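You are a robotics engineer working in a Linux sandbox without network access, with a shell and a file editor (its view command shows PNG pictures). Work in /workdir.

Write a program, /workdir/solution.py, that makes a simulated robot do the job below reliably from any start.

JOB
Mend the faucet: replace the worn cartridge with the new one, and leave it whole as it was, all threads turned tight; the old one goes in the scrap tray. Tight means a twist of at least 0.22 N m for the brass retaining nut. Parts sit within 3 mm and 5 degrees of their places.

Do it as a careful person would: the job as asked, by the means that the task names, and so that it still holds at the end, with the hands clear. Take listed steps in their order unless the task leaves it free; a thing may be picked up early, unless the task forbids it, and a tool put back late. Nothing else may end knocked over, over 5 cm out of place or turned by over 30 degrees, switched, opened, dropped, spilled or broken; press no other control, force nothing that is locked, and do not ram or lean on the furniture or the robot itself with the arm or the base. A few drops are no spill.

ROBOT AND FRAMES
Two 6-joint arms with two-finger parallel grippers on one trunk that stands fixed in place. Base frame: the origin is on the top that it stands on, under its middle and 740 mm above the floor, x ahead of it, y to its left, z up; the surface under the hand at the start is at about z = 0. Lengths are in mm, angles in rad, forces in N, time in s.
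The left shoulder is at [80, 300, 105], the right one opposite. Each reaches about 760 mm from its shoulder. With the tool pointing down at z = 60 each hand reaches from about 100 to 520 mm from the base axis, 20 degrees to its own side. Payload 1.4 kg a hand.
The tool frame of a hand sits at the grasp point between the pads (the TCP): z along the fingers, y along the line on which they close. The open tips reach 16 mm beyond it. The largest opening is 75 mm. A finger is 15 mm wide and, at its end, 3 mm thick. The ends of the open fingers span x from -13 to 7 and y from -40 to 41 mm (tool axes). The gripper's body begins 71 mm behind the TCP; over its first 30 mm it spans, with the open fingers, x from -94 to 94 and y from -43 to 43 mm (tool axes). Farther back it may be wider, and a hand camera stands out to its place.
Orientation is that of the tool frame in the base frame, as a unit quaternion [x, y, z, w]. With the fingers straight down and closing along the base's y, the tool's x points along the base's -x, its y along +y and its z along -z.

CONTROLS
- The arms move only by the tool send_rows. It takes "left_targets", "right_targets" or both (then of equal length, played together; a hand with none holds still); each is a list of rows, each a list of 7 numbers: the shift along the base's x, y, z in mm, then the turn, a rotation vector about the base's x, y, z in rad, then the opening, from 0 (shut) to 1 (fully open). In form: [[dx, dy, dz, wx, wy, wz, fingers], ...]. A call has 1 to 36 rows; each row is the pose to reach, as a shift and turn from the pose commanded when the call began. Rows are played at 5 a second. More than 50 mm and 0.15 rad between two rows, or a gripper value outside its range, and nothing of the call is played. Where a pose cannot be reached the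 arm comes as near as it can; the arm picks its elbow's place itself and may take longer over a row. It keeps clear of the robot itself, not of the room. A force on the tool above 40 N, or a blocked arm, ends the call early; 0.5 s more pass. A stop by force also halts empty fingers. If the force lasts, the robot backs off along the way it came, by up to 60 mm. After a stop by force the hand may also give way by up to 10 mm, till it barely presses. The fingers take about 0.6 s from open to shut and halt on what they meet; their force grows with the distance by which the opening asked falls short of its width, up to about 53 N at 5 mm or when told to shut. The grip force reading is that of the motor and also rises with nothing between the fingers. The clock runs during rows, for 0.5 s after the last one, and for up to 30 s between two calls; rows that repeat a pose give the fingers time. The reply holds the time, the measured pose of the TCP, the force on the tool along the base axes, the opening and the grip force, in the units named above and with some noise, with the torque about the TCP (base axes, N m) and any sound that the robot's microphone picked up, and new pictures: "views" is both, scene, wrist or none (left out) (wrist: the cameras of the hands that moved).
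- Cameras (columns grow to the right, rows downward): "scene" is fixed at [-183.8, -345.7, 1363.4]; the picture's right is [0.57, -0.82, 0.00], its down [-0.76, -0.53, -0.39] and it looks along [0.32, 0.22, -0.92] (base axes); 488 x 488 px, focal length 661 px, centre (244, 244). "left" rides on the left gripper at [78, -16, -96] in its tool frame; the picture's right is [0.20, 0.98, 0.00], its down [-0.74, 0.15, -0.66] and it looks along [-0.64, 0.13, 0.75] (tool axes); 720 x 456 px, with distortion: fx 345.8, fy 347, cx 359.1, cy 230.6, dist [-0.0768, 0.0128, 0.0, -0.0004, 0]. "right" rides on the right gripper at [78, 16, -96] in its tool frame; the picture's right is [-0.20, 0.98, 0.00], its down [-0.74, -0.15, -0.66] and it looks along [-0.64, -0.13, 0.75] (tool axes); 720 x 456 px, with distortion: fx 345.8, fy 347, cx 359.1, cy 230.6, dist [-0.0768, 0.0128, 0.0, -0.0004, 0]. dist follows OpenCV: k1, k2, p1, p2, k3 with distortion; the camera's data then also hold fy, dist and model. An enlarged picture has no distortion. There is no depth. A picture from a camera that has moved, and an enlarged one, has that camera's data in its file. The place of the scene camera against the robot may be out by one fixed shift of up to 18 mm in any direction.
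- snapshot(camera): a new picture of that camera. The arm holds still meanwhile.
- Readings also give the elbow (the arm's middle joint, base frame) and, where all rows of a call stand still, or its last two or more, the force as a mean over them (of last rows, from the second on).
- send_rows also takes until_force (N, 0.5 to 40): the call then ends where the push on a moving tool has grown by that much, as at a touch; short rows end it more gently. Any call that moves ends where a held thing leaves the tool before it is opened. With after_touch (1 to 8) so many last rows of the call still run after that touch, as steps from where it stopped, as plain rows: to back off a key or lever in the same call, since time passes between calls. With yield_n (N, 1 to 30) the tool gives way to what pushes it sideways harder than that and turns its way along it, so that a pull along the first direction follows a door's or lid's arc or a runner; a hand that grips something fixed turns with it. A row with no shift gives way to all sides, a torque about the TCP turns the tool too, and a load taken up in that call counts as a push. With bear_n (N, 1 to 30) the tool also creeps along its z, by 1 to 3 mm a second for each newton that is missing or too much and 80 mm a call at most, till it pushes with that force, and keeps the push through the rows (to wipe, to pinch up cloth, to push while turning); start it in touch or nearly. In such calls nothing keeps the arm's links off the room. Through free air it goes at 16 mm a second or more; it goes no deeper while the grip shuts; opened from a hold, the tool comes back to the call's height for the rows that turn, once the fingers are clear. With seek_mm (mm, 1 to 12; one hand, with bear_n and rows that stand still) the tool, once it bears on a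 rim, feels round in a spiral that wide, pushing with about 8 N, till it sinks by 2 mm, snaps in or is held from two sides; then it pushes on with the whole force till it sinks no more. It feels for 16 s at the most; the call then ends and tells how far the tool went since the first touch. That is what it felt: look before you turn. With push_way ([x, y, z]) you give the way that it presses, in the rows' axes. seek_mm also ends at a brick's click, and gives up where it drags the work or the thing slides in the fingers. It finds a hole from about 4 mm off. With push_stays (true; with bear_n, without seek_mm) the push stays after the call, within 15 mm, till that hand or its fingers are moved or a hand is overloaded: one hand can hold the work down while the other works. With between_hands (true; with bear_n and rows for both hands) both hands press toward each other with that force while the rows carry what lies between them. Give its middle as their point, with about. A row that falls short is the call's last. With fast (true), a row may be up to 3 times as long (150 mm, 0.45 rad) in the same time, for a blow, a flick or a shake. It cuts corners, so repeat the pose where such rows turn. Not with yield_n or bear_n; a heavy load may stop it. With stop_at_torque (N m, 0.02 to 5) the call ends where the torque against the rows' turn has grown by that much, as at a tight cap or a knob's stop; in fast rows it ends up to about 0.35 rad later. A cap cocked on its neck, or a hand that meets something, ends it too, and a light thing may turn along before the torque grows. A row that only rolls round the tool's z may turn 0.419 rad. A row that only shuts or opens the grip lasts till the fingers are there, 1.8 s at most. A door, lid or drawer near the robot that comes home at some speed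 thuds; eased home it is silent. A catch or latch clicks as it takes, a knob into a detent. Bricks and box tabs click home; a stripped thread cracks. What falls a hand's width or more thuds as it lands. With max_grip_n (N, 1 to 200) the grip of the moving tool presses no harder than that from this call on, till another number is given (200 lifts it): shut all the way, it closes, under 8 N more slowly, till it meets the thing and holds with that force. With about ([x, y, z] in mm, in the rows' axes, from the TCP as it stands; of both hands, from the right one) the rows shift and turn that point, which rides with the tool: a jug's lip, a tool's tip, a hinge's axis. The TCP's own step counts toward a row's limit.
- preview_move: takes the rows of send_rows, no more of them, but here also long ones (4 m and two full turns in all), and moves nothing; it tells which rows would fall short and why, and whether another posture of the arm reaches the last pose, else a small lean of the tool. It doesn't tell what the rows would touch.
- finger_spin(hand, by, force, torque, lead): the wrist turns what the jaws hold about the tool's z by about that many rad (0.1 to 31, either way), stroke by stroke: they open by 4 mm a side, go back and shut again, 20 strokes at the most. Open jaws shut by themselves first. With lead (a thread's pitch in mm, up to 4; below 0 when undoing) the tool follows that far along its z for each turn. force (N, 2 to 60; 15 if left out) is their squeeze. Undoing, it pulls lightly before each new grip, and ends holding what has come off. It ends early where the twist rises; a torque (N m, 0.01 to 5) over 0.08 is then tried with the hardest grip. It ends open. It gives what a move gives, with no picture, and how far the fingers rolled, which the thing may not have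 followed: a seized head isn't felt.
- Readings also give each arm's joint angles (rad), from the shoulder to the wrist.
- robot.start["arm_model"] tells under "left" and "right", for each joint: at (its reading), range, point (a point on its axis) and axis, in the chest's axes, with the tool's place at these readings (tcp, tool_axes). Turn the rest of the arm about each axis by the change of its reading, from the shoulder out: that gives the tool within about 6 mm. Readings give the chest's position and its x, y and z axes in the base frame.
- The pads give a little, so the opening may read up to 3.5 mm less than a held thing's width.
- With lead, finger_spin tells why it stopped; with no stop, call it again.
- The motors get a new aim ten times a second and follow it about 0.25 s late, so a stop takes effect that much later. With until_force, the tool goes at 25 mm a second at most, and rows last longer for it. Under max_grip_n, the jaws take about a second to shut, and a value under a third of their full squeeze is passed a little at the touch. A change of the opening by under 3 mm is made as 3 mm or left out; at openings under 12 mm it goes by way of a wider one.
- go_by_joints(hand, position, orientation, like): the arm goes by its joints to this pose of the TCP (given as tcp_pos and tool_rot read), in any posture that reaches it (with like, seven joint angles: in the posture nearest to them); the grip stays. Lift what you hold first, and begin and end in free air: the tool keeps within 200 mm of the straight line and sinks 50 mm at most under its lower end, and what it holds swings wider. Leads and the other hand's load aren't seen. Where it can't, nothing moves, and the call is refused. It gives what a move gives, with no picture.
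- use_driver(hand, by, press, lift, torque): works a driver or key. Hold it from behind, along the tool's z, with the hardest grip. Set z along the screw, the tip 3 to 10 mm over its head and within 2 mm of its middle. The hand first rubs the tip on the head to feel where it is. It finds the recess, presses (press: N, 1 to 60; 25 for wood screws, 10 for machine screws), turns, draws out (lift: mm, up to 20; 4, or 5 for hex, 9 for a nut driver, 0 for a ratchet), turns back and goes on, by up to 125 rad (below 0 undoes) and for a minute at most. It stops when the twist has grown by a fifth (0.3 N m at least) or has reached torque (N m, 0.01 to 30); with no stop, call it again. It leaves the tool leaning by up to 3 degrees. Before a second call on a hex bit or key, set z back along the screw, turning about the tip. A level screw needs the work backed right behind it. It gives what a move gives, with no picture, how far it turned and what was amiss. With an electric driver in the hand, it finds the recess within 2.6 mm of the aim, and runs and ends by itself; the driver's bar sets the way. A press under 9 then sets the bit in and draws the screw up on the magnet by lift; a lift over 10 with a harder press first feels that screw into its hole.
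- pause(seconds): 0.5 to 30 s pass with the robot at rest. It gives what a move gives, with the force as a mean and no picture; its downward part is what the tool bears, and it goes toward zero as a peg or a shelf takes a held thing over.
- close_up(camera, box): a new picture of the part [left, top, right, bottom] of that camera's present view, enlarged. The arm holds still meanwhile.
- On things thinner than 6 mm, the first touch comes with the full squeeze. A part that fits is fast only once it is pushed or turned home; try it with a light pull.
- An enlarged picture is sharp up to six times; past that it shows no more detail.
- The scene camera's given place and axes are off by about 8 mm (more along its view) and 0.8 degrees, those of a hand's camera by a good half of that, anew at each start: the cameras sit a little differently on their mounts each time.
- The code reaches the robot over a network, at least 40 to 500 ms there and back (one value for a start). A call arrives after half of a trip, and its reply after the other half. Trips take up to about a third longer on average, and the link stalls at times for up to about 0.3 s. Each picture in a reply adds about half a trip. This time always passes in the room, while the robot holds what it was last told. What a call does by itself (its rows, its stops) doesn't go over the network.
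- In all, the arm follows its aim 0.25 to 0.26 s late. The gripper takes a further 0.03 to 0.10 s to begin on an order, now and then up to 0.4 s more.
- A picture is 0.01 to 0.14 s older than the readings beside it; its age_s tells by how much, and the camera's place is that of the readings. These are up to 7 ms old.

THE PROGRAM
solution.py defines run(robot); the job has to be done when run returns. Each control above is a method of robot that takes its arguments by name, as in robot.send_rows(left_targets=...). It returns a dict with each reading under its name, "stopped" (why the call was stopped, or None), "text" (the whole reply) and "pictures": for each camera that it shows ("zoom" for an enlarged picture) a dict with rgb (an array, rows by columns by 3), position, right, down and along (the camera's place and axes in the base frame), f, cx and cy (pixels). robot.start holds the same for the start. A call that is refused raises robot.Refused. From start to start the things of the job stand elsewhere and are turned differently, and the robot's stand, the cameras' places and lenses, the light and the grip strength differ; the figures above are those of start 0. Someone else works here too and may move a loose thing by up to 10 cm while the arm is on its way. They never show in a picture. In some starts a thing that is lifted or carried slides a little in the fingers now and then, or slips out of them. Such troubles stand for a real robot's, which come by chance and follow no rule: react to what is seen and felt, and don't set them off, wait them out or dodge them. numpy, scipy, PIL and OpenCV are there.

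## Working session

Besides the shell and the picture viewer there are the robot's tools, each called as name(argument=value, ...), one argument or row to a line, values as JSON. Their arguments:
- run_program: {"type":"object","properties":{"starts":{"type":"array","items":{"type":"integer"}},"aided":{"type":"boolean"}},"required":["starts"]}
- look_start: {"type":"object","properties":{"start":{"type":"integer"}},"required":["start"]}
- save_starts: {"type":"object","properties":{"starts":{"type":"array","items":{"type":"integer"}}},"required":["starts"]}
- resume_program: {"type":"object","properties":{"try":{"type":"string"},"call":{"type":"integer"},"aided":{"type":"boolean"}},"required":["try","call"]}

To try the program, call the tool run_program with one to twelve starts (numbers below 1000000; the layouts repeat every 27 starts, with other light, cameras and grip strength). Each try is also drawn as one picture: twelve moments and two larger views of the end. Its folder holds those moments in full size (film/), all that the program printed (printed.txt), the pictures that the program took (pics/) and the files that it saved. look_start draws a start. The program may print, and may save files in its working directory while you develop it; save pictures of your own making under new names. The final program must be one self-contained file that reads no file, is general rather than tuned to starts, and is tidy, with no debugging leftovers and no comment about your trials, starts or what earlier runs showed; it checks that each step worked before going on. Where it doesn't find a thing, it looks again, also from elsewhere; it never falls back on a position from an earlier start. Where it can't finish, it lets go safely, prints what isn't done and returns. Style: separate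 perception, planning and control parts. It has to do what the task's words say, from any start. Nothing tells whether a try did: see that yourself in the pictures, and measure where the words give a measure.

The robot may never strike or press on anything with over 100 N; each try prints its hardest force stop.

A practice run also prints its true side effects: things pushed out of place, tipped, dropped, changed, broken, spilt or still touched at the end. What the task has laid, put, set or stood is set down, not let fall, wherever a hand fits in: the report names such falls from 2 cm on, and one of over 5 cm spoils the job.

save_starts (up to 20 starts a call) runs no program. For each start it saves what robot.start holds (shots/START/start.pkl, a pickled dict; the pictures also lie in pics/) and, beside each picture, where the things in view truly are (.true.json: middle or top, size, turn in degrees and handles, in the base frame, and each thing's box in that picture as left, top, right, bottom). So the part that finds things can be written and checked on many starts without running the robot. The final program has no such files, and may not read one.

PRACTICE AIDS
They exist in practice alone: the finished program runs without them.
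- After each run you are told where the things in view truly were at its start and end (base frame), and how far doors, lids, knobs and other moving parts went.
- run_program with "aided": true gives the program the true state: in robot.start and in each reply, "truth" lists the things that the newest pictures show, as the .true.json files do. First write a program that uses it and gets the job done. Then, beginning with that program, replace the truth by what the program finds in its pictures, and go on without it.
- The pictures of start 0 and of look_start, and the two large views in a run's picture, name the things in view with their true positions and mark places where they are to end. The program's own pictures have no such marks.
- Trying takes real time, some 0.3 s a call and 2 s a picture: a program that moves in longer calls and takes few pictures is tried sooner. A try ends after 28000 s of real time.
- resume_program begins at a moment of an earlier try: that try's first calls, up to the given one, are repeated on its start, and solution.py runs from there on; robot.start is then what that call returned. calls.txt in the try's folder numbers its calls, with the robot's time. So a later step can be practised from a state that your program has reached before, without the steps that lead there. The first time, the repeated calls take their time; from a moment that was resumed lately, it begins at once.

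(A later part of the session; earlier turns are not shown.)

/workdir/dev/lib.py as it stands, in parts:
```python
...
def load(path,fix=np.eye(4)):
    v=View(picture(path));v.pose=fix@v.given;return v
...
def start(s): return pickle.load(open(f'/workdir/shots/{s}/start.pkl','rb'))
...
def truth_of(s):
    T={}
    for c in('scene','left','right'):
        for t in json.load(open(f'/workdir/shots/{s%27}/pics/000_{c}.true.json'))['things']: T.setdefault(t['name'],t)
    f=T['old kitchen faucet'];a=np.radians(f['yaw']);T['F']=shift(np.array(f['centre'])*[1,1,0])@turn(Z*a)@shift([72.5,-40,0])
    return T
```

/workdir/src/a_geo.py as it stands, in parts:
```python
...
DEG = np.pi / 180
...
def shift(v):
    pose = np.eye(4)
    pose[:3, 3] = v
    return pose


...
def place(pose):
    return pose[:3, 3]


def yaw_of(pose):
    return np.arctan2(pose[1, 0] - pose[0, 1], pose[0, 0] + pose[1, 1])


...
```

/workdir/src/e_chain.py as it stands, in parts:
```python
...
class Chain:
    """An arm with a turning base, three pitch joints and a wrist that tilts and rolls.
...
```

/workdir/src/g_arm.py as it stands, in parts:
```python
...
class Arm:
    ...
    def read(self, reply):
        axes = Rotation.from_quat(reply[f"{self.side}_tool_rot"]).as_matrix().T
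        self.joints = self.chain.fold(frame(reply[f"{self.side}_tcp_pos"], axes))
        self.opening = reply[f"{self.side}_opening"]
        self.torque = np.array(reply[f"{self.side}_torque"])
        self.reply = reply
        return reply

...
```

```bash
cd /workdir; cat dev/ctl.py; for f in e12 e13 e14 e15 e16; do echo "#### $f"; cat dev/$f.py; done; cat dev/t15.py dev/t17.py
```

```text
import pickle,time
LOG=[];T0=time.time()
def fmt(v,n=1): return '['+' '.join(f'{x:.{n}f}' for x in np.ravel(v))+']'
class Arm:
    def __init__(s,robot,side):
        s.robot=robot;s.side=side
        st=robot.start
        s.kin=Kin(st['arm_model'][side] if 'arm_model' in st else MODEL[side],np.array([0,0,105.]))
        s.take(st)
        s.grip=1.0 if s.opening>70 else (0.0 if s.gforce>10 else s.opening/75)
        s.qc=s.q.copy();s.band=np.array([6,8,11,10,10,10])*1e-3;s.bias=np.zeros(6)
    def take(s,r):
        h=s.side;s.r=r
        s.p=np.array(r[h+'_tcp_pos']);s.R=Rot.from_quat(r[h+'_tool_rot']).as_matrix()
        s.f=np.array(r[h+'_ft_force']);s.tq=np.array(r[h+'_torque']);s.opening=r[h+'_opening'];s.gforce=r[h+'_gripper_force']
        s.q=s.kin.ik(s.p,s.R,np.array(r[h+'_joint angles'])[s.kin.keep])[0]
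        return r
    def show(s,tag=''):
        extra=[l for l in s.r['text'].split('\n') if not l.startswith(('left_','right_','chest','t:')) and 'joints allow' not in l]
        print(f"{time.time()-T0:.0f}s {tag} t={s.r['t']} {s.side[0]} p={fmt(s.p)} rot={fmt(np.degrees(vec_of(s.R@DOWN.T)))} f={fmt(s.f,0)} tq={fmt(s.tq,2)} o={s.opening} g={s.gforce:.0f} lag={fmt((s.q-s.qc)*1e3,0)}",' | '.join(extra)[:260])
    def play(s,qs,grip=None,tag='play',**kw):
        kw.setdefault('views','none')
        g=s.grip if grip is None else grip
        p0,R0=s.kin.fk(s.qc);rows=[]
        gs=g if np.ndim(g) else [g]*len(qs)
        for q,g in zip(qs,gs):
            p,R=s.kin.fk(q);rows.append([float(x) for x in(*(p-p0),*vec_of(R@R0.T),g)])
        r=s.take(s.robot.send_rows(**{s.side+'_targets':rows},**kw))
        s.grip=g;s.qc=np.array(qs[-1])
        if r['stopped']: s.qc=s.q.copy()
        LOG.append((tag,s.side,qs,s.q,s.qc,{k:v for k,v in r.items() if k!='pictures'}))
        if tag: s.show(tag)
        return r
    def split(s,q0,q1,mm=46,rad=.135):
        for n in range(1,37):
            P=[s.kin.fk(q0+(q1-q0)*i/n) for i in range(n+1)]
            if all(np.linalg.norm(b[0]-a[0])<mm and np.linalg.norm(vec_of(b[1]@a[1].T))<rad for a,b in zip(P,P[1:])):break
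        return [q0+(q1-q0)*(i+1)/n for i in range(n)]
    def solve(s,p,R):
        q,e=s.kin.ik(np.array(p,float),R)
        if e>1 or s.kin.margin(q).min()<0.02: print('UNREACH',e,fmt(s.kin.margin(q),2))
        return q
    def travel(s,p,R,**kw):
        q=s.solve(p,R);s.play(s.split(s.qc,q+s.bias),tag='travel',**kw)
    def settle(s,p,R,n=3,mm=.5,deg=.4,speed=10,**kw):
        q=s.solve(p,R)
        for i in range(n):
            ep=s.p-p;er=np.degrees(vec_of(s.R@R.T))
            if np.linalg.norm(ep)<mm and np.linalg.norm(er)<deg:break
            e=q-s.q;sg=np.sign(e)*(np.abs(e)>1.2e-3)
            s.play(s.split(s.qc,q+s.bias+sg*s.band,mm=speed),tag='',**kw)
            res=(q-s.q)*np.abs(sg)
            s.bias+=.5*res;s.band=np.clip(s.band+.2*res*sg,.002,.04)
            print('     settle e0',fmt(e*1e3,0),'res',fmt((q-s.q)*1e3,0),fmt(s.p-p),fmt(np.degrees(vec_of(s.R@R.T))))
        s.show('settled')
    def line(s,p,R=None,step=5,wstep=.12,start=None,hold=0,tag='line',**kw):
        p0,R0=start or (s.p,s.R);R=R0 if R is None else R;w=vec_of(R@R0.T);d=np.array(p)-p0
        n=max(1,int(np.ceil(max(np.linalg.norm(d)/step,np.linalg.norm(w)/wstep))));Q=[s.kin.ik(p0,R0,s.q)[0]]
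        for i in range(n): Q.append(s.kin.ik(p0+d*(i+1)/n,rotv(w*(i+1)/n)@R0,Q[-1])[0])
        qs=[b+s.bias+s.band*np.tanh((b-a)*n/3e-3) for a,b in zip(Q,Q[1:])]
        return s.play(qs+[qs[-1]]*hold,tag=tag,**kw)
    def setgrip(s,g,**kw): return s.play([s.qc],grip=g,tag='grip',**kw)
    def snap(s,cam=None):
        r=s.robot.snapshot(camera=cam or s.side);return r
    def zoom(s,P,half,cam=None,pic=None):
        cam=cam or s.side
        if pic is None:
            pic=s.robot.snapshot(camera=cam)['pictures'][cam]
        v=View(pic);u=v.project(P);h=half/((np.array(P)-v.p)@v.R[:,2])*v.f[0]
        r=s.robot.close_up(camera=cam,box=[float(x) for x in np.clip([u[0]-h,u[1]-h,u[0]+h,u[1]+h],0,[v.w,v.h,v.w,v.h])])
        return r
    def azim(s,p):
        v=np.array(p)-s.kin.pt[0];return np.arctan2(v[1],v[0])
def dump(): pickle.dump(LOG,open('log.pkl','wb'))
def spin(A,**kw):
    A.take(A.robot.finger_spin(hand=A.side,**kw));A.qc=A.q.copy();A.show('spin '+str(kw))
def roll(A,a,dz=0,grip=None,step=.4,**kw):
    n=int(np.ceil(abs(a)/step));p0,R0=A.kin.fk(A.qc);Q=[A.qc]
    for i in range(n): Q.append(A.kin.ik(p0+np.array([0,0,dz*(i+1)/n]),rotv(R0[:,2]*a*(i+1)/n)@R0,Q[-1])[0])
    return A.play(Q[1:],grip=grip,tag=f'roll {a:.2f}',**kw)
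def tr(r,*names):
    for t in r.get('truth',[]):
        if 'centre' in t and any(n in t['name'] for n in names): print('    T',t['name'],t['centre'],t['size'],t['yaw'],t['tilt'],t['foot_top_z'])

def sync(A):
    p,R=A.p.copy(),A.R.copy();q=A.q.copy()
    A.take(A.robot.go_by_joints(hand=A.side,position=[float(x) for x in p],orientation=[float(x) for x in Rot.from_matrix(R).as_quat()],like=A.r[A.side+'_joint angles']))
    A.qc=q;A.show('sync')
def rolls(A,q,a,dz=0,step=.4):
    n=int(np.ceil(abs(a)/step));p0,R0=A.kin.fk(q);Q=[q]
    for i in range(n): Q.append(A.kin.ik(p0+np.array([0,0,dz*(i+1)/n]),rotv(R0[:,2]*a*(i+1)/n)@R0,Q[-1])[0])
    return Q[1:]
def lean(R,az,a): return rotv(np.array([np.sin(az),-np.cos(az),0])*a)@R
def reach(A,p,R):
    for a in np.arange(0,1.2,.02):
        R1=lean(R,A.azim(p),a);q,e=A.kin.ik(np.array(p,float),R1)
        if e<1 and A.kin.margin(q).min()>.05: return R1
    print('no reach',p);return None
#### e12
def get(r,name):
    for t in r.get('truth',[]):
        if name in t['name'] and 'centre' in t: return t
def run(robot):
    A=Arm(robot,'right')
    A.qc=A.q-np.array([4,-11,-0,-11,-6,-62])*1e-3;A.band*=.7
    b=np.array([202,-111.,0]);az=A.azim(b);d=np.array([np.cos(az),np.sin(az),0])
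    A.setgrip(.7)
    A.line(A.p+[0,0,55],down_rot(az,.2),step=15)
    P=np.array([268,-523,0.]);a2=A.azim(P)
    A.travel(P+[0,0,190],down_rot(a2,.2))
    R=down_rot(np.radians(-45),.15)
    A.travel(P+[0,0,60],R)
    r=A.snap();tr(r,'nut')
    A.line(P+[2,1,29],R,step=8)
    A.settle(P+[2,1,28.5],R,n=1)
    A.setgrip(0)
    A.line(A.p+[0,0,60],step=15)
    r=A.snap();tr(r,'nut');A.zoom(A.p+A.R[:,2]*18,35,pic=r['pictures']['right'])
    R=down_rot(az,.15)
    A.travel(P+[0,0,205],down_rot(a2,.3))
    A.travel(b+[0,0,200],R)
    for i in range(2):
        r=A.snap();tr(r,'nut');t=get(r,'nut')
        A.settle(A.p*[1,1,0]+[0,0,192]+(b-np.array(t['centre']))*[1,1,0],R,n=1)
    r=A.snap();tr(r,'nut');A.zoom(b+[0,0,150],55,pic=r['pictures']['right'])
    A.line(A.p*[1,1,0]+[0,0,160],step=5,until_force=8)
    r=A.snap();tr(r,'nut');A.zoom(b+[0,0,135],40,pic=r['pictures']['right'])
    A.line(A.p*[1,1,0]+[0,0,138],step=4,until_force=6)
    r=A.snap();tr(r,'nut')
    A.setgrip(.62)
    r=A.snap();tr(r,'nut');A.zoom(b+[0,0,135],40,pic=r['pictures']['right'])
    dump()
#### e13
def get(r,name):
    for t in r.get('truth',[]):
        if name in t['name'] and 'centre' in t: return t
def run(robot):
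    A=Arm(robot,'right')
    A.qc=A.q-np.array([2,1,-1,1,2,2])*1e-3;A.band*=.7
    b=np.array([202,-111.,0]);az=A.azim(b)
    c=np.array([202,-112.5,0]);z=145.5
    A.line(c+[0,0,z],down_rot(az))
    A.qc=A.solve(c+[0,0,z],down_rot(az)) if 0 else A.qc
    A.play([A.solve(c+[0,0,z],down_rot(az))])
    roll(A,-np.pi/3)
    for i in range(10):
        A.setgrip(0)
        a=np.pi*(5/6 if i==0 else 1)
        r=roll(A,a,dz=-4,stop_at_torque=.3,step=.3)
        r2=A.snap();tr(r2,'nut')
        if r['stopped']: break
        A.setgrip(.62)
        z-=.75
        A.play([A.kin.ik(c+[0,0,z],A.kin.fk(A.qc)[1],A.qc)[0]],tag='')
        roll(A,-np.pi)
    A.take(robot.pause(seconds=1));A.show('pause')
    dump()
#### e14
def get(r,name):
    for t in r.get('truth',[]):
        if name in t['name'] and 'centre' in t: return t
def run(robot):
    A=Arm(robot,'right');A.band*=.7
    b=np.array([202,-111.,0]);az=A.azim(b)
    for tq in(.2,.2):
        roll(A,.2,stop_at_torque=tq,step=.02)
        A.take(robot.pause(seconds=.5));A.show('pause')
    r=A.snap();tr(r,'nut','old')
    A.setgrip(1)
    A.line(A.p+[0,0,35],step=15)
    A.travel(b+[0,0,200],down_rot(az,.2))
    P=np.array([195,-470,0.]);a2=A.azim(P)
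    A.travel(P+[0,0,190],down_rot(a2,.2))
    R=down_rot(a2,.15)
    A.travel(P+[0,0,60],R)
    A.line(P+[2,1,21],R,step=8)
    A.setgrip(0)
    A.line(A.p+[0,0,60],step=15)
    r=A.snap();tr(r,'dome')
    R=down_rot(az,.15)
    A.travel(P+[0,0,205],down_rot(a2,.3))
    A.travel(b+[0,0,195],R)
    for i in range(2):
        r=A.snap();tr(r,'dome');t=get(r,'dome')
        A.settle(A.p*[1,1,0]+[0,0,185]+(b-np.array(t['centre']))*[1,1,0],R,n=1)
    r=A.snap();tr(r,'dome');A.zoom(b+[0,0,150],55,pic=r['pictures']['right'])
    A.line(A.p*[1,1,0]+[0,0,130],step=5,until_force=6)
    r=A.snap();tr(r,'dome')
    for i in range(3):
        A.line(A.p-[0,0,8*(i+1)],step=4,until_force=25)
        r=A.snap();tr(r,'dome')
        if get(r,'dome')['centre'][2]<129.5:break
    A.setgrip(1)
    r=A.snap();tr(r,'dome')
    A.line(A.p+[0,0,55],step=15)
    P=np.array([290,-413,0.]);a2=np.radians(-25)
    A.travel(P+[0,0,190],down_rot(a2,.3))
    R=down_rot(a2,.3)
    A.travel(P+[0,0,60],R)
    r=A.snap();tr(r,'lever');A.zoom(P+[0,0,15],50,pic=r['pictures']['right'])
    A.line(P+[1,0,19],R,step=8)
    A.setgrip(0)
    A.line(A.p+[0,0,60],step=15)
    r=A.snap();tr(r,'lever')
    R=down_rot(np.radians(15),.125)
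    A.travel(P+[0,0,205],down_rot(a2,.3))
    A.travel(b+[0,0,190],R)
    r=A.snap();tr(r,'lever');A.zoom(b+[0,0,160],55,pic=r['pictures']['right'])
    dump()
#### e15
def run(robot):
    A=Arm(robot,'right');A.band*=.7
    for i in range(9):
        roll(A,.03,step=.03)
        if 'crack' in A.r['text']: break
    r=A.snap();tr(r,'nut','old')
    roll(A,-.27,step=.1)
    r=A.snap();tr(r,'nut','old')
#### e16
def get(r,name):
    for t in r.get('truth',[]):
        if name in t['name'] and 'centre' in t: return t
def run(robot):
    A=Arm(robot,'right');A.qc=A.q-np.array([-1,-5,12,-12,-3,-1])*1e-3;A.band*=.7
    b=np.array([202,-111.,0])
    R=rotv([0,0,.02])@down_rot(np.radians(15),.08)
    A.settle(A.p*[1,1,0]+[0,0,178]+[0,-3,0],R,n=1)
    for i in range(2):
        r=A.snap();tr(r,'lever');t=get(r,'lever');a=np.radians(t['yaw']-90)
        hub=np.array(t['centre'])-33.5*np.array([np.cos(a),np.sin(a),0])
        A.settle(A.p*[1,1,0]+[0,0,176]+(b-hub)*[1,1,0],R,n=1)
    r=A.snap();tr(r,'lever');A.zoom(b+[0,0,160],45,pic=r['pictures']['right'])
    A.line(A.p*[1,1,0]+[0,0,155],step=4,until_force=5)
    r=A.snap();tr(r,'lever')
    for i in range(4):
        A.line(A.p-[0,0,8*(i+1)],step=4,until_force=35)
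        r=A.snap();tr(r,'lever')
        if 'heard' in A.r['text']:break
    A.line(A.p+[0,0,1])
    A.setgrip(1)
    A.line(A.p+[0,0,30],lean(R,A.azim(b),.15),step=15)
    r=A.snap();tr(r,'lever')
exec(open('/workdir/dev/lib.py').read())
def survey(d):
    s=int(d.split('start')[1]);out={}
    for h in('right','left'):
        st=start(s);c=Chain(st['arm_model'][h],shift([0,0,105]));cam=HandCamera(c,st['pictures'][h],tool_of(st,h))
        fs=[f for f in sorted(glob.glob(d+f'/pics/*_{h}.png')) if '/000' not in f][:5]
        out[h]=[Sight(cam,picture(f),75) for f in fs];cam.calibrate(out[h])
    return s,out
def show(im): return np.ascontiguousarray(np.nan_to_num(im).clip(0,255).astype(np.uint8).swapaxes(0,1)[::-1,::-1])
import warnings;warnings.simplefilter('ignore')
if __name__=='__main__':
  ims=[]
  for d in sorted(glob.glob('runs/023_*')):
    s,S=survey(d)
    M=np.array([np.dstack([g.from_above(g.pictures[0].rgb[...,k],0) for k in range(3)]) for g in S['right']+S['left']])
    im=cv2.resize(show(np.nanmedian(M,0)),None,fx=1.5,fy=1.5);cv2.putText(im,str(s),(5,20),0,.7,(255,255,0));ims.append(im)
  save(tile(ims,3))
__name__='x';exec(open('/workdir/dev/t15.py').read())
ims=[];tr=[]
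for d in sorted(glob.glob('runs/023_*')):
    s,S=survey(d);T=truth_of(s);F=T['F'];A=S['right']+S['left'];t=time.time();P=FAUCET+DOME+LEVER
    p,q,g=find_faucet(A,P);C=Calibration([S[h][0].camera.chain for h in S],p);C.update(g,p);n=0
    for g2 in A:
        if g2 is not g and g2.shows(carry(C.faucet,Z*100)):
            p2,q2=g2.locate(P,turns_of(C.faucet,np.arange(-8,9,4)*DEG),40,24,ROUGH)
            if q2>.7: C.update(g2,p2);n+=1
    c,qc,_=find_cartridge(S['right']);tray=find_tray(S['left']);cc=carry(c,Z*116.5)
    print(s,'%.1fs %.2f'%(time.time()-t,q),n,(difference(C.faucet,F)*[1,1,1,57,57,57]).round()[[0,1,5]],'cart %.2f'%qc,(cc-T['new cartridge']['centre']).round(),'tilt',round(tilt_of(c)/DEG),'stem',round(bearing(c[:3,2])/DEG),[len(blue_spots(g)) for g in A],
      'tray',(place(tray)-T['scrap tray']['centre']).round()[:2],round(wrap(yaw_of(tray)-T['scrap tray']['yaw']*DEG,np.pi)/DEG))
    h='right' if place(F)[1]<0 else 'left'
    M=np.nanmedian([np.dstack([g.from_above(g.pictures[0].rgb[...,k],0) for k in range(3)]) for g in A],0)
    M[clutter(A)]*=[.3,1,.3];ims.append(cv2.resize(show(M),None,fx=1.5,fy=1.5))
save(tile(ims,3))
```

View /workdir/start0/pics/000_scene.png

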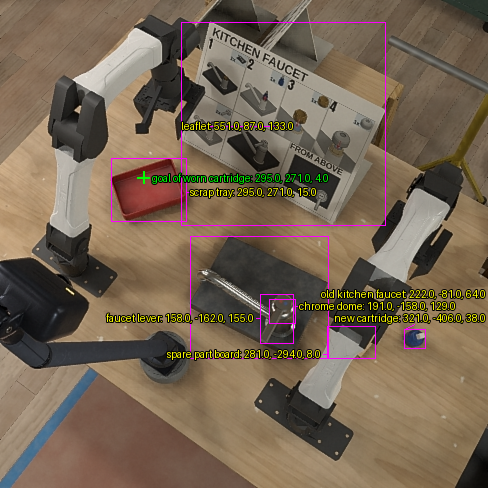

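```bash
cd /workdir; for f in e2 e3 e4 e9 e10 e11; do echo "#### $f"; tail -n +1 dev/$f.py | grep -v '^def get\|for t in r.get\|if name in' | cut -c1-170; done; ls runs
```

```text
#### e2
def dots(v,P):
    u=v.project(P);im=v.rgb.astype(float);yy,xx=np.mgrid[:v.h,:v.w];near=np.hypot(xx-u[0],yy-u[1])<45*v.f[0]/346
    red=near&(im[...,0]>2*im[...,1])&(im[...,0]>2*im[...,2]);blue=near&(im[...,2]>1.6*im[...,0])&(im[...,2]>50)
    c=np.array([[np.median(xx[m]),np.median(yy[m])] for m in(red,blue)])
    return v.on_plane(c,167)
def run(robot):
    A=Arm(robot,'right')
    b=np.array([202,-111.,0]);az=np.radians(17)
    A.goto([340,-295,230],down_rot(0,.4))
    A.goto(b+[0,0,230],down_rot(az,.35))
    A.goto(b+[0,0,190],down_rot(az,.12),n=2)
    v=View(A.snap()['pictures']['right']);D=dots(v,b+[0,0,167]);print(D)
    c=D.mean(0)*[1,1,0]
    A.goto(c+[0,0,161],down_rot(az,.0),n=3)
    v=View(A.snap()['pictures']['right']);D=dots(v,b+[0,0,167]);print(D)
    A.shift([0,0,0],grip=0,hold=2)
    A.snap()
    for i in range(6):
        A.shift([0,0,4],step=2)
    A.snap()
    A.shift([0,0,30],w=vec_of(down_rot(az,.3)@down_rot(az,0).T),step=5)
    A.snap();A.snap('scene')
    dump()
#### e3
def spin(A,**kw):
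    A.take(A.robot.finger_spin(hand=A.side,**kw));A.show('spin '+str(kw))
def run(robot):
    A=Arm(robot,'right')
    b=np.array([202,-111.,0]);az=np.radians(17)
    P=np.array([290,-410,0.]);a2=A.azim(P)
    A.goto(P+[0,0,190],down_rot(a2,.2),step=45,wstep=.14)
    A.goto(P+[0,0,35],down_rot(a2,0),step=45)
    A.shift([0,0,-30],step=5,until_force=4)
    A.shift([0,0,0],grip=.8)
    A.shift([0,0,40]);A.snap()
    az=A.azim(b)
    A.goto(P+[0,0,200],down_rot(a2,.3),step=45,grip=1)
    A.goto(b+[0,0,200],down_rot(az,.2),step=45,wstep=.14)
    A.goto(b+[0,0,175],down_rot(az,0))
    pic=A.snap()['pictures']['right'];A.zoom(b+[0,0,135],45,pic=pic)
    c=np.array([202,-113.2,0])
    A.goto(c+[0,0,134],down_rot(az,0),n=2)
    A.snap()
    A.shift([0,0,0],grip=0)
    A.snap()
    spin(A,by=-6.3,force=30,lead=-1.5)
    A.snap()
    dump()
#### e4
def spin(A,**kw):
    A.take(A.robot.finger_spin(hand=A.side,**kw));A.show('spin '+str(kw))
def run(robot):
    A=Arm(robot,'right')
    b=np.array([202,-111.,0]);az=A.azim(b)
    A.shift([0,0,7],step=3.5)
    A.shift([0,0,7],step=3.5)
    A.snap()
    A.shift([0,0,32],step=8)
    A.snap()
    A.goto(b+[0,0,205],down_rot(az,.2))
    P=np.array([200,-470,0.]);a2=A.azim(P)
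    A.goto(P+[0,0,180],down_rot(a2,.1),step=45,wstep=.14)
    A.goto(P+[0,0,35],down_rot(a2,0),step=45)
    A.shift([0,0,-30],step=5,until_force=4)
    A.shift([0,0,0],grip=1)
    A.shift([0,0,40]);A.snap()
    A.goto(P+[0,0,200],down_rot(a2,.2),step=45,grip=1)
    A.goto(b+[0,0,200],down_rot(az,.2),step=45,wstep=.14)
    A.goto(b+[0,0,172],down_rot(az,0))
    pic=A.snap()['pictures']['right'];A.zoom(b+[0,0,130],40,pic=pic)
    L=Arm(robot,'left')
    L.goto([260,150,200],down_rot(-.8,.4),step=45,wstep=.14)
    a3=L.azim(b)
    L.goto(b+[0,0,120]-90*np.array([np.cos(a3),np.sin(a3),0]),down_rot(a3,.9),step=45,wstep=.14) if False else None
    dump()
#### e9
def run(robot):
    T={t['name']:t for t in robot.start['truth']}
    arms={h:Arm(robot,h) for h in('left','right')}
    b=np.array(T['chrome dome']['centre'])*[1,1,0]
    sc=robot.start['pictures']['scene']
    arms['left'].zoom(np.array(T['old kitchen faucet']['centre']),190,cam='scene',pic=sc)
    rng=np.random.default_rng(int(abs(b[0])))
    for h in('right','left'):
        A=arms[h];A.band*=.7;sg=1 if h=='left' else -1;az=A.azim(b)
        robot.close_up(camera=h,box=[220,120,500,297])
        home=np.array([230,sg*330,200.]);Rh=reach(A,home,down_rot(0))
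        A.travel(home,Rh);A.snap()
        poses=[(200,down_rot(az+sg*1.6)),(200,down_rot(az)),(200,down_rot(az-sg*1.6))]
        if h=='right': poses=[(215,down_rot(az+1.65,-1.0)),(215,down_rot(az+1.65,-.5))]+poses
        if np.linalg.norm((b-A.kin.pt[0])[:2])>400: poses=[(200,down_rot(az+.5)),(200,down_rot(az-.5))]
        for z,R in poses:
            p=b+[0,0,z];R=reach(A,p,R)
            if R is None: continue
            A.travel(p,R);A.snap()
        A.zoom(b+[0,0,150],45)
        if h=='right':
            for i in range(5): A.settle(p+rng.normal(size=3)*1.5+[0,0,-1],rotv(rng.normal(size=3)*.008)@R,n=2,mm=.1)
        A.travel(home,Rh)
        if h=='right':
            c=np.array(T['new cartridge']['centre'])*[1,1,0] if 'new cartridge' in T else None
            if c is not None:
                a=A.azim(c);p=c+[0,0,125]-30*np.array([np.cos(a),np.sin(a),0])
                A.travel(p,reach(A,p,down_rot(a)));A.zoom(c+[0,0,30],55)
                A.travel(home,Rh)
    dump()
#### e10
def run(robot):
    A=Arm(robot,'right')
    A.qc=A.q-np.array([-2,-12,-5,-12,-6,-5])*1e-3;A.band*=.6
    b=np.array([202,-111.,0]);az=A.azim(b);d=np.array([np.cos(az),np.sin(az),0])
    c=np.array([202.3,-112.5,0])
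    R=down_rot(az,.2)
    A.settle(c+[0,0,142]+d*2,R,n=2)
    A.setgrip(0)
    A.line(A.p+[0,0,12],step=4)
    r=A.snap();tr(r,'worn')
    A.line(A.p+[0,0,45],step=8)
    r=A.snap();tr(r,'worn');A.zoom(b+[0,0,150],55,pic=r['pictures']['right'])
    up=A.p.copy()
    A.line(up+d*45+[0,0,5],step=15)
    r=A.snap();A.zoom(b+[0,0,100],35,pic=r['pictures']['right'])
    A.line(up+d*75+[0,0,5],step=15)
    r=A.snap();A.zoom(b+[0,0,100],35,pic=r['pictures']['right'])
    robot.close_up(camera='scene',box=[float(x) for x in np.r_[View(robot.snapshot(camera='scene')['pictures']['scene']).project(A.p+[0,0,-30])-40,View(robot.snapshot(cam
    R2=rotv([0,0,.5])@R
    A.line(up,R2,step=15)
    for i in range(2):
        r=A.snap();tr(r,'worn');t=get(r,'worn')
        A.settle(A.p+(b-np.array(t['centre']))*[1,1,0],R2,n=1)
    r=A.snap();tr(r,'worn');A.zoom(b+[0,0,150],55,pic=r['pictures']['right'])
    A.line(A.p-[0,0,20],step=4,until_force=8)
    r=A.snap();tr(r,'worn')
    A.line(A.p*[1,1,0]+[0,0,140],step=4,until_force=8)
    r=A.snap();tr(r,'worn')
    dump()
#### e11
def run(robot):
    A=Arm(robot,'right')
    A.qc=A.q-np.array([0,-14,22,-16,0,3])*1e-3;A.band*=.7
    b=np.array([202,-111.,0]);az=A.azim(b);d=np.array([np.cos(az),np.sin(az),0])
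    R=down_rot(az,.2);up=np.array([203.9,-111.2,196.8])
    A.line(up+d*22,R,step=15)
    r=A.snap();A.zoom(b+[0,0,100],35,pic=r['pictures']['right'])
    R2=rotv([0,0,.6])@R
    A.line(up,R2,step=15)
    for i in range(2):
        r=A.snap();tr(r,'worn');t=get(r,'worn')
        A.settle(A.p+(b-np.array(t['centre']))*[1,1,0],R2,n=1)
    r=A.snap();tr(r,'worn');A.zoom(b+[0,0,150],55,pic=r['pictures']['right'])
    A.line(A.p-[0,0,20],step=4,until_force=8)
    r=A.snap();tr(r,'worn')
    A.line(A.p*[1,1,0]+[0,0,140],step=4,until_force=8)
    r=A.snap();tr(r,'worn')
    p=A.p.copy();R2=A.R
    for i in range(8):
        A.line(p*[1,1,0]+[0,0,138],rotv([0,0,-.12*(i+1)])@R2,step=10,start=(p*[1,1,0]+[0,0,138],rotv([0,0,-.12*i])@R2),wstep=.06)
        r=A.snap();tr(r,'worn')
    dump()
003_start4
004_start4
005_start4
006_start4
007_start4
008_start4
009_start4
010_start4
011_start4
012_start4
013_start4
014_start1
014_start21
014_start6
014_start9
015_start4
016_start4
017_start4
018_start4
019_start4
020_start4
021_start4
023_start0
023_start1
023_start13
023_start18
023_start21
023_start23
023_start25
023_start26
023_start3
023_start6
023_start8
023_start9
```

```bash
cd /workdir; cat > dev/t19.py <<'E'
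exec(open('/workdir/dev/lib.py').read())
for s in range(27):
    T=truth_of(s);F=T['F'];c=T['new cartridge'];t=T['scrap tray'];b=T.get('spare part board');l=T['leaflet']
    print(s,place(F)[:2].round(),round(yaw_of(F)/DEG),'C',c['centre'],c['yaw'],c['tilt'],'T',t['centre'][:2],t['yaw'],'B',b and b['centre'][:2],'L',l['centre'][:2],l['yaw'])
print(T['leaflet'])
st=start(0);c=Chain(st['arm_model']['right'],shift([0,0,105]));print(c.limits,c.points,c.axes,c.zero,c.base,c.wrist)
E
python3 dev/t19.py
```

```text
0 [ 191. -158.] -83 C [321.0, -406.0, 38.0] -43.0 10 T [295.0, 271.0] -125.0 B [281.0, -294.0] L [551.0, 87.0] -89.0
1 [148.  75.] -138 C [336.0, -241.0, 38.0] 95.0 10 T [344.0, 377.0] -103.0 B [268.0, -138.0] L [554.0, 85.0] -91.0
2 [209.  -1.] -63 C [361.0, -193.0, 38.0] -11.0 10 T [267.0, 437.0] -55.0 B [265.0, -149.0] L [550.0, 123.0] -91.0
3 [ 237. -115.] -113 C [387.0, -229.0, 17.0] -4.0 90 T [339.0, 250.0] -81.0 B [326.0, -325.0] L [551.0, -83.0] -90.0
4 [ 202. -111.] -73 C [367.0, -324.0, 18.0] 73.0 90 T [288.0, 294.0] -98.0 B [267.0, -270.0] L [550.0, -20.0] -91.0
5 [239.  -9.] -62 C [310.0, -237.0, 38.0] -76.0 10 T [346.0, 484.0] -120.0 B [373.0, -158.0] L [547.0, 118.0] -87.0
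6 [156. -62.] -115 C [266.0, -473.0, 17.0] 12.0 90 T [251.0, 237.0] -64.0 B [263.0, -369.0] L [497.0, -223.0] -92.0
7 [ 215. -183.] -87 C [363.0, -450.0, 17.0] 20.0 90 T [287.0, 254.0] -77.0 B [280.0, -361.0] L [545.0, 7.0] -94.0
8 [204.  35.] -128 C [273.0, -197.0, 38.0] -149.0 10 T [316.0, 354.0] -104.0 B [349.0, -323.0] L [554.0, -19.0] -89.0
9 [ 201. -204.] -108 C [440.0, -350.0, 17.0] 98.0 90 T [262.0, 251.0] -73.0 B [339.0, -394.0] L [544.0, -9.0] -87.0
10 [ 301. -148.] -46 C [365.0, -317.0, 17.0] -78.0 90 T [340.0, 228.0] -105.0 B [260.0, -312.0] L [547.0, 48.0] -92.0
11 [251. -63.] -71 C [421.0, -185.0, 18.0] -56.0 90 T [333.0, 438.0] -58.0 B [327.0, -225.0] L [554.0, 164.0] -89.0
12 [229. -43.] -72 C [385.0, -207.0, 38.0] 110.0 10 T [277.0, 324.0] -81.0 B [282.0, -188.0] L [552.0, 70.0] -89.0
13 [ 173. -159.] -105 C [334.0, -361.0, 38.0] -154.0 10 T [372.0, 187.0] -103.0 B [325.0, -475.0] L [545.0, -157.0] -90.0
14 [239.  10.] -77 C [323.0, -329.0, 17.0] -169.0 90 T [349.0, 313.0] -95.0 B [293.0, -214.0] L [544.0, 69.0] -91.0
15 [246. -47.] -67 C [254.0, -331.0, 17.0] -104.0 90 T [292.0, 292.0] -115.0 B [292.0, -224.0] L [540.0, 138.0] -92.0
16 [172. -33.] -94 C [264.0, -145.0, 38.0] 135.0 10 T [314.0, 350.0] -102.0 B [342.0, -240.0] L [550.0, 52.0] -92.0
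17 [ 229. -105.] -62 C [344.0, -240.0, 38.0] -125.0 10 T [279.0, 231.0] -95.0 B [261.0, -291.0] L [544.0, -55.0] -91.0
18 [131.  58.] -141 C [321.0, -342.0, 38.0] -115.0 10 T [334.0, 329.0] -68.0 B [266.0, -227.0] L [489.0, 16.0] -88.0
19 [195.  30.] -109 C [261.0, -173.0, 38.0] -122.0 10 T [278.0, 374.0] -114.0 B [302.0, -272.0] L [552.0, 80.0] -88.0
20 [225. -93.] -65 C [310.0, -289.0, 17.0] 180.0 90 T [319.0, 285.0] -98.0 B [334.0, -398.0] L [542.0, 15.0] -86.0
21 [257.  18.] -73 C [276.0, -134.0, 38.0] 91.0 10 T [275.0, 415.0] -90.0 B [210.0, -183.0] L [510.0, 100.0] -90.0
22 [225. -16.] -49 C [321.0, -239.0, 38.0] -116.0 10 T [329.0, 415.0] -75.0 B [266.0, -153.0] L [554.0, 115.0] -89.0
23 [149. -78.] -132 C [247.0, -396.0, 38.0] 161.0 10 T [354.0, 206.0] -124.0 B [290.0, -351.0] L [501.0, -130.0] -91.0
24 [ 182. -162.] -90 C [368.0, -309.0, 38.0] 40.0 10 T [298.0, 219.0] -51.0 B [258.0, -385.0] L [543.0, -64.0] -89.0
25 [165. -95.] -96 C [285.0, -442.0, 38.0] 9.0 10 T [386.0, 213.0] -118.0 B [292.0, -370.0] L [545.0, -163.0] -91.0
26 [ 305. -142.] -83 C [378.0, -305.0, 50.0] 112.0 6 T [257.0, 296.0] -110.0 B [389.0, -272.0] L [560.0, 50.0] -90.0
{'name': 'leaflet', 'centre': [560.0, 50.0, 133.0], 'size': [420.0, 193.0, 265.0], 'yaw': -90.0, 'tilt': 0, 'foot_top_z': [0.0, 265.0], 'box': [0, 0, 264, 195]}
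[[-2.58  3.02]
 [-1.54  2.06]
 [ 0.03  3.05]
 [-1.54  1.54]
 [ 0.03  3.11]
 [-2.06  2.06]] [[  60.   -300.     64.1 ]
 [  80.   -299.98  105.  ]
 [ 196.01 -300.01  342.2 ]
 [ 447.52 -299.95  360.4 ]
 [ 487.08 -299.99  286.41]
 [ 447.61 -300.    251.08]] [[ 0.  0.  1.]
 [ 0.  1.  0.]
 [ 0.  1.  0.]
 [ 0.  1.  0.]
 [-1. -0. -0.]
 [ 0.  0. -1.]] [0.   0.45 1.28 1.4  1.57 0.  ] [  60. -300.    0.] [ 447.61 -300.    286.41]
```

```bash
cd /workdir; grep -h "roll\|heard" runs/01[6-9]_start4/printed.txt runs/02[01]_start4/printed.txt | cut -c1-330 | grep -i "heard\|torque\|2.62\|3.14" | head -24; python3 - <<'E'
import pickle
L=pickle.load(open('/workdir/runs/023_start0/log.pkl','rb'))
print(L[1]['r']['text'][:1500]);print('-----');print(L[-1]['r']['text'][-400:]);print(L[-2]['r']['t'],L[-1]['r']['t'],(L[-1]['q']-L[-1]['target']).round(4))
E
```

```text
138s roll 2.62 t=260.0 r p=[204.2 -112.9 144.3] rot=[-0.7 -0.1 -36.6] f=[1 1 4] tq=[0.00 0.01 0.09] o=31.2 g=60 lag=[-2 15 -26 20 8 -7] 
156s roll -3.14 t=265.3 r p=[205.7 -111.0 144.4] rot=[-0.3 -0.6 142.2] f=[1 0 1] tq=[0.00 0.01 -0.04] o=46.2 g=0 lag=[-9 6 -4 -11 3 6] 
178s roll 3.14 t=270.2 r p=[201.8 -111.5 144.1] rot=[-0.6 -0.1 -36.4] f=[4 2 7] tq=[-0.33 0.42 0.09] o=31.2 g=60 lag=[9 11 -24 21 7 -1] 
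195s roll -3.14 t=275.6 r p=[204.9 -111.3 143.3] rot=[0.0 -0.5 142.5] f=[1 0 1] tq=[-0.01 0.04 -0.04] o=46.2 g=0 lag=[-9 5 -2 -9 -1 -0] 
218s roll 3.14 t=279.9 r p=[201.9 -111.3 142.8] rot=[-0.7 0.2 -36.2] f=[2 2 5] tq=[-0.21 0.18 0.12] o=31.2 g=60 lag=[6 17 -26 21 2 -6] 
238s roll -3.14 t=285.3 r p=[205.8 -111.9 142.7] rot=[0.2 -0.2 142.1] f=[1 2 2] tq=[-0.04 -0.02 -0.07] o=46.2 g=0 lag=[-15 10 -7 -5 -2 2] 
260s roll 3.14 t=290.1 r p=[201.5 -111.0 142.0] rot=[-0.6 0.1 -36.5] f=[2 2 4] tq=[-0.27 0.31 0.08] o=31.2 g=61 lag=[8 13 -23 19 3 1] 
278s roll -3.14 t=295.5 r p=[205.2 -112.4 141.1] rot=[0.2 0.0 142.3] f=[2 2 2] tq=[-0.07 -0.05 -0.04] o=46.2 g=0 lag=[-14 8 -2 -6 -2 0] 
302s roll 3.14 t=299.9 r p=[201.3 -110.8 141.3] rot=[-0.6 0.5 -36.1] f=[1 0 3] tq=[-0.04 0.06 0.10] o=31.2 g=60 lag=[6 17 -25 21 -2 -8] 
322s roll -3.14 t=305.3 r p=[205.0 -111.8 140.8] rot=[0.0 -0.5 142.3] f=[1 -1 1] tq=[0.02 0.02 -0.04] o=46.2 g=0 lag=[-11 4 -0 -10 -1 3] 
348s roll 3.14 t=310.1 r p=[202.1 -111.4 140.3] rot=[-0.3 0.1 -36.3] f=[-1 2 3] tq=[-0.33 -0.01 0.08] o=31.2 g=60 lag=[4 11 -20 15 1 -7] 
365s roll -3.14 t=315.5 r p=[205.2 -111.5 140.7] rot=[-0.2 -0.5 142.4] f=[1 1 1] tq=[0.07 -0.02 -0.02] o=46.2 g=0 lag=[-10 5 -3 -8 1 2] 
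389s roll 3.14 t=319.9 r p=[202.4 -111.6 139.9] rot=[-0.6 0.1 -36.1] f=[0 4 6] tq=[-0.49 0.13 0.08] o=31.2 g=60 lag=[4 15 -25 20 3 -10] 
407s roll -3.14 t=325.2 r p=[205.3 -110.9 139.2] rot=[-0.2 -0.3 142.2] f=[2 3 1] tq=[0.05 0.01 -0.04] o=46.2 g=0 lag=[-9 10 -4 -10 1 7] 
429s roll 3.14 t=329.6 r p=[202.2 -111.3 138.9] rot=[-0.2 0.2 -36.4] f=[-1 3 2] tq=[-0.44 0.17 0.10] o=31.2 g=60 lag=[2 11 -19 14 -2 -7] 
448s roll -3.14 t=335.2 r p=[205.5 -110.1 139.4] rot=[0.5 -0.6 142.1] f=[0 1 -0] tq=[0.02 -0.05 -0.02] o=46.2 g=0 lag=[-14 11 -10 -7 -7 4] 
460s roll 3.14 t=338.1 r p=[201.6 -114.0 138.7] rot=[0.7 0.5 104.3] f=[-0 2 2] tq=[0.18 -0.18 -0.35] o=31.4 g=60 lag=[0 0 0 0 0 0] stopped in row 4 (right hand): the torque grew by the amount asked; the commanded pose is now the measured one
322s roll 0.20 t=342.6 r p=[201.2 -114.1 138.5] rot=[0.7 0.5 104.0] f=[-0 1 1] tq=[-0.37 0.48 -0.03] o=31.4 g=60 lag=[0 0 0 0 0 0] stopped in row 6 (right hand): the torque grew by the amount asked; the commanded pose is now the measured one
338s roll 0.20 t=345.6 r p=[202.0 -114.7 138.4] rot=[0.7 0.5 103.8] f=[1 1 -0] tq=[-0.20 0.29 -0.06] o=31.4 g=60 lag=[0 0 0 0 0 0] stopped in row 3 (right hand): the torque grew by the amount asked; the commanded pose is now the measured one
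479s line t=384.0 r p=[200.9 -113.9 136.2] rot=[7.3 -13.3 52.9] f=[1 -2 19] tq=[0.15 0.48 0.05] o=48.2 g=60 lag=[0 -48 -47 47 -2 2] heard: snap
287s line t=419.0 r p=[205.3 -112.4 164.5] rot=[5.8 -9.9 16.0] f=[-3 1 21] tq=[-0.80 -0.07 -0.05] o=34.9 g=60 lag=[-0 -41 -63 51 1 -0] heard: snap
t: 6.0
left_tcp_pos: [399.5, 293.4, 115.6]
left_tool_rot: [0.001, 1.0, -0.007, 0.0]
left_ft_force: [-0.2, -0.6, 0.3]
left_torque: [0.02, 0.04, -0.01]
left_opening: 75.0
left_gripper_force: 0.1
left_joint angles: [0.01, 0.436, 0.0, 1.328, 1.377, 1.557, 0.009]
left_elbow: [192.0, 299.2, 343.9]
right_tcp_pos: [180.3, -511.4, 224.8]
right_tool_rot: [0.916, 0.293, 0.246, 0.118]
right_ft_force: [-0.2, -2.4, 2.8]
right_torque: [0.05, 0.08, 0.03]
right_opening: 75.0
right_gripper_force: 0.0
right_joint angles: [-1.559, -0.178, 0.0, 1.754, 1.473, 1.026, 0.988]
right_elbow: [60.1, -273.1, 365.0]
right joints allow a turn about the tool's z of: [1.047, -3.316]
chest position: [-0.1, -0.0, 105.0]
chest axes: [[1.0, 0.0, 0.0], [0.0, 1.0, 0.0], [0.0, 0.0, 1.0]]
-----

right_tcp_pos: [322.0, -211.8, 199.4]
right_tool_rot: [-0.214, 0.971, 0.015, 0.104]
right_ft_force: [-1.2, 0.0, -0.6]
right_torque: [-0.02, 0.06, 0.01]
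right_opening: 75.0
right_gripper_force: 0.0
right_joint angles: [0.337, 0.03, 0.0, 1.482, 1.419, 1.567, -0.096]
right_elbow: [86.1, -290.7, 369.0]
chest position: [-0.1, -0.0, 105.0]
chest axes: [[1.0, 0.0, 0.0], [0.0, 1.0, 0.0], [0.0, 0.0, 1.0]]
77.9 78.7 [-0.0052 -0.0067  0.0083  0.016  -0.0058 -0.0085]
```

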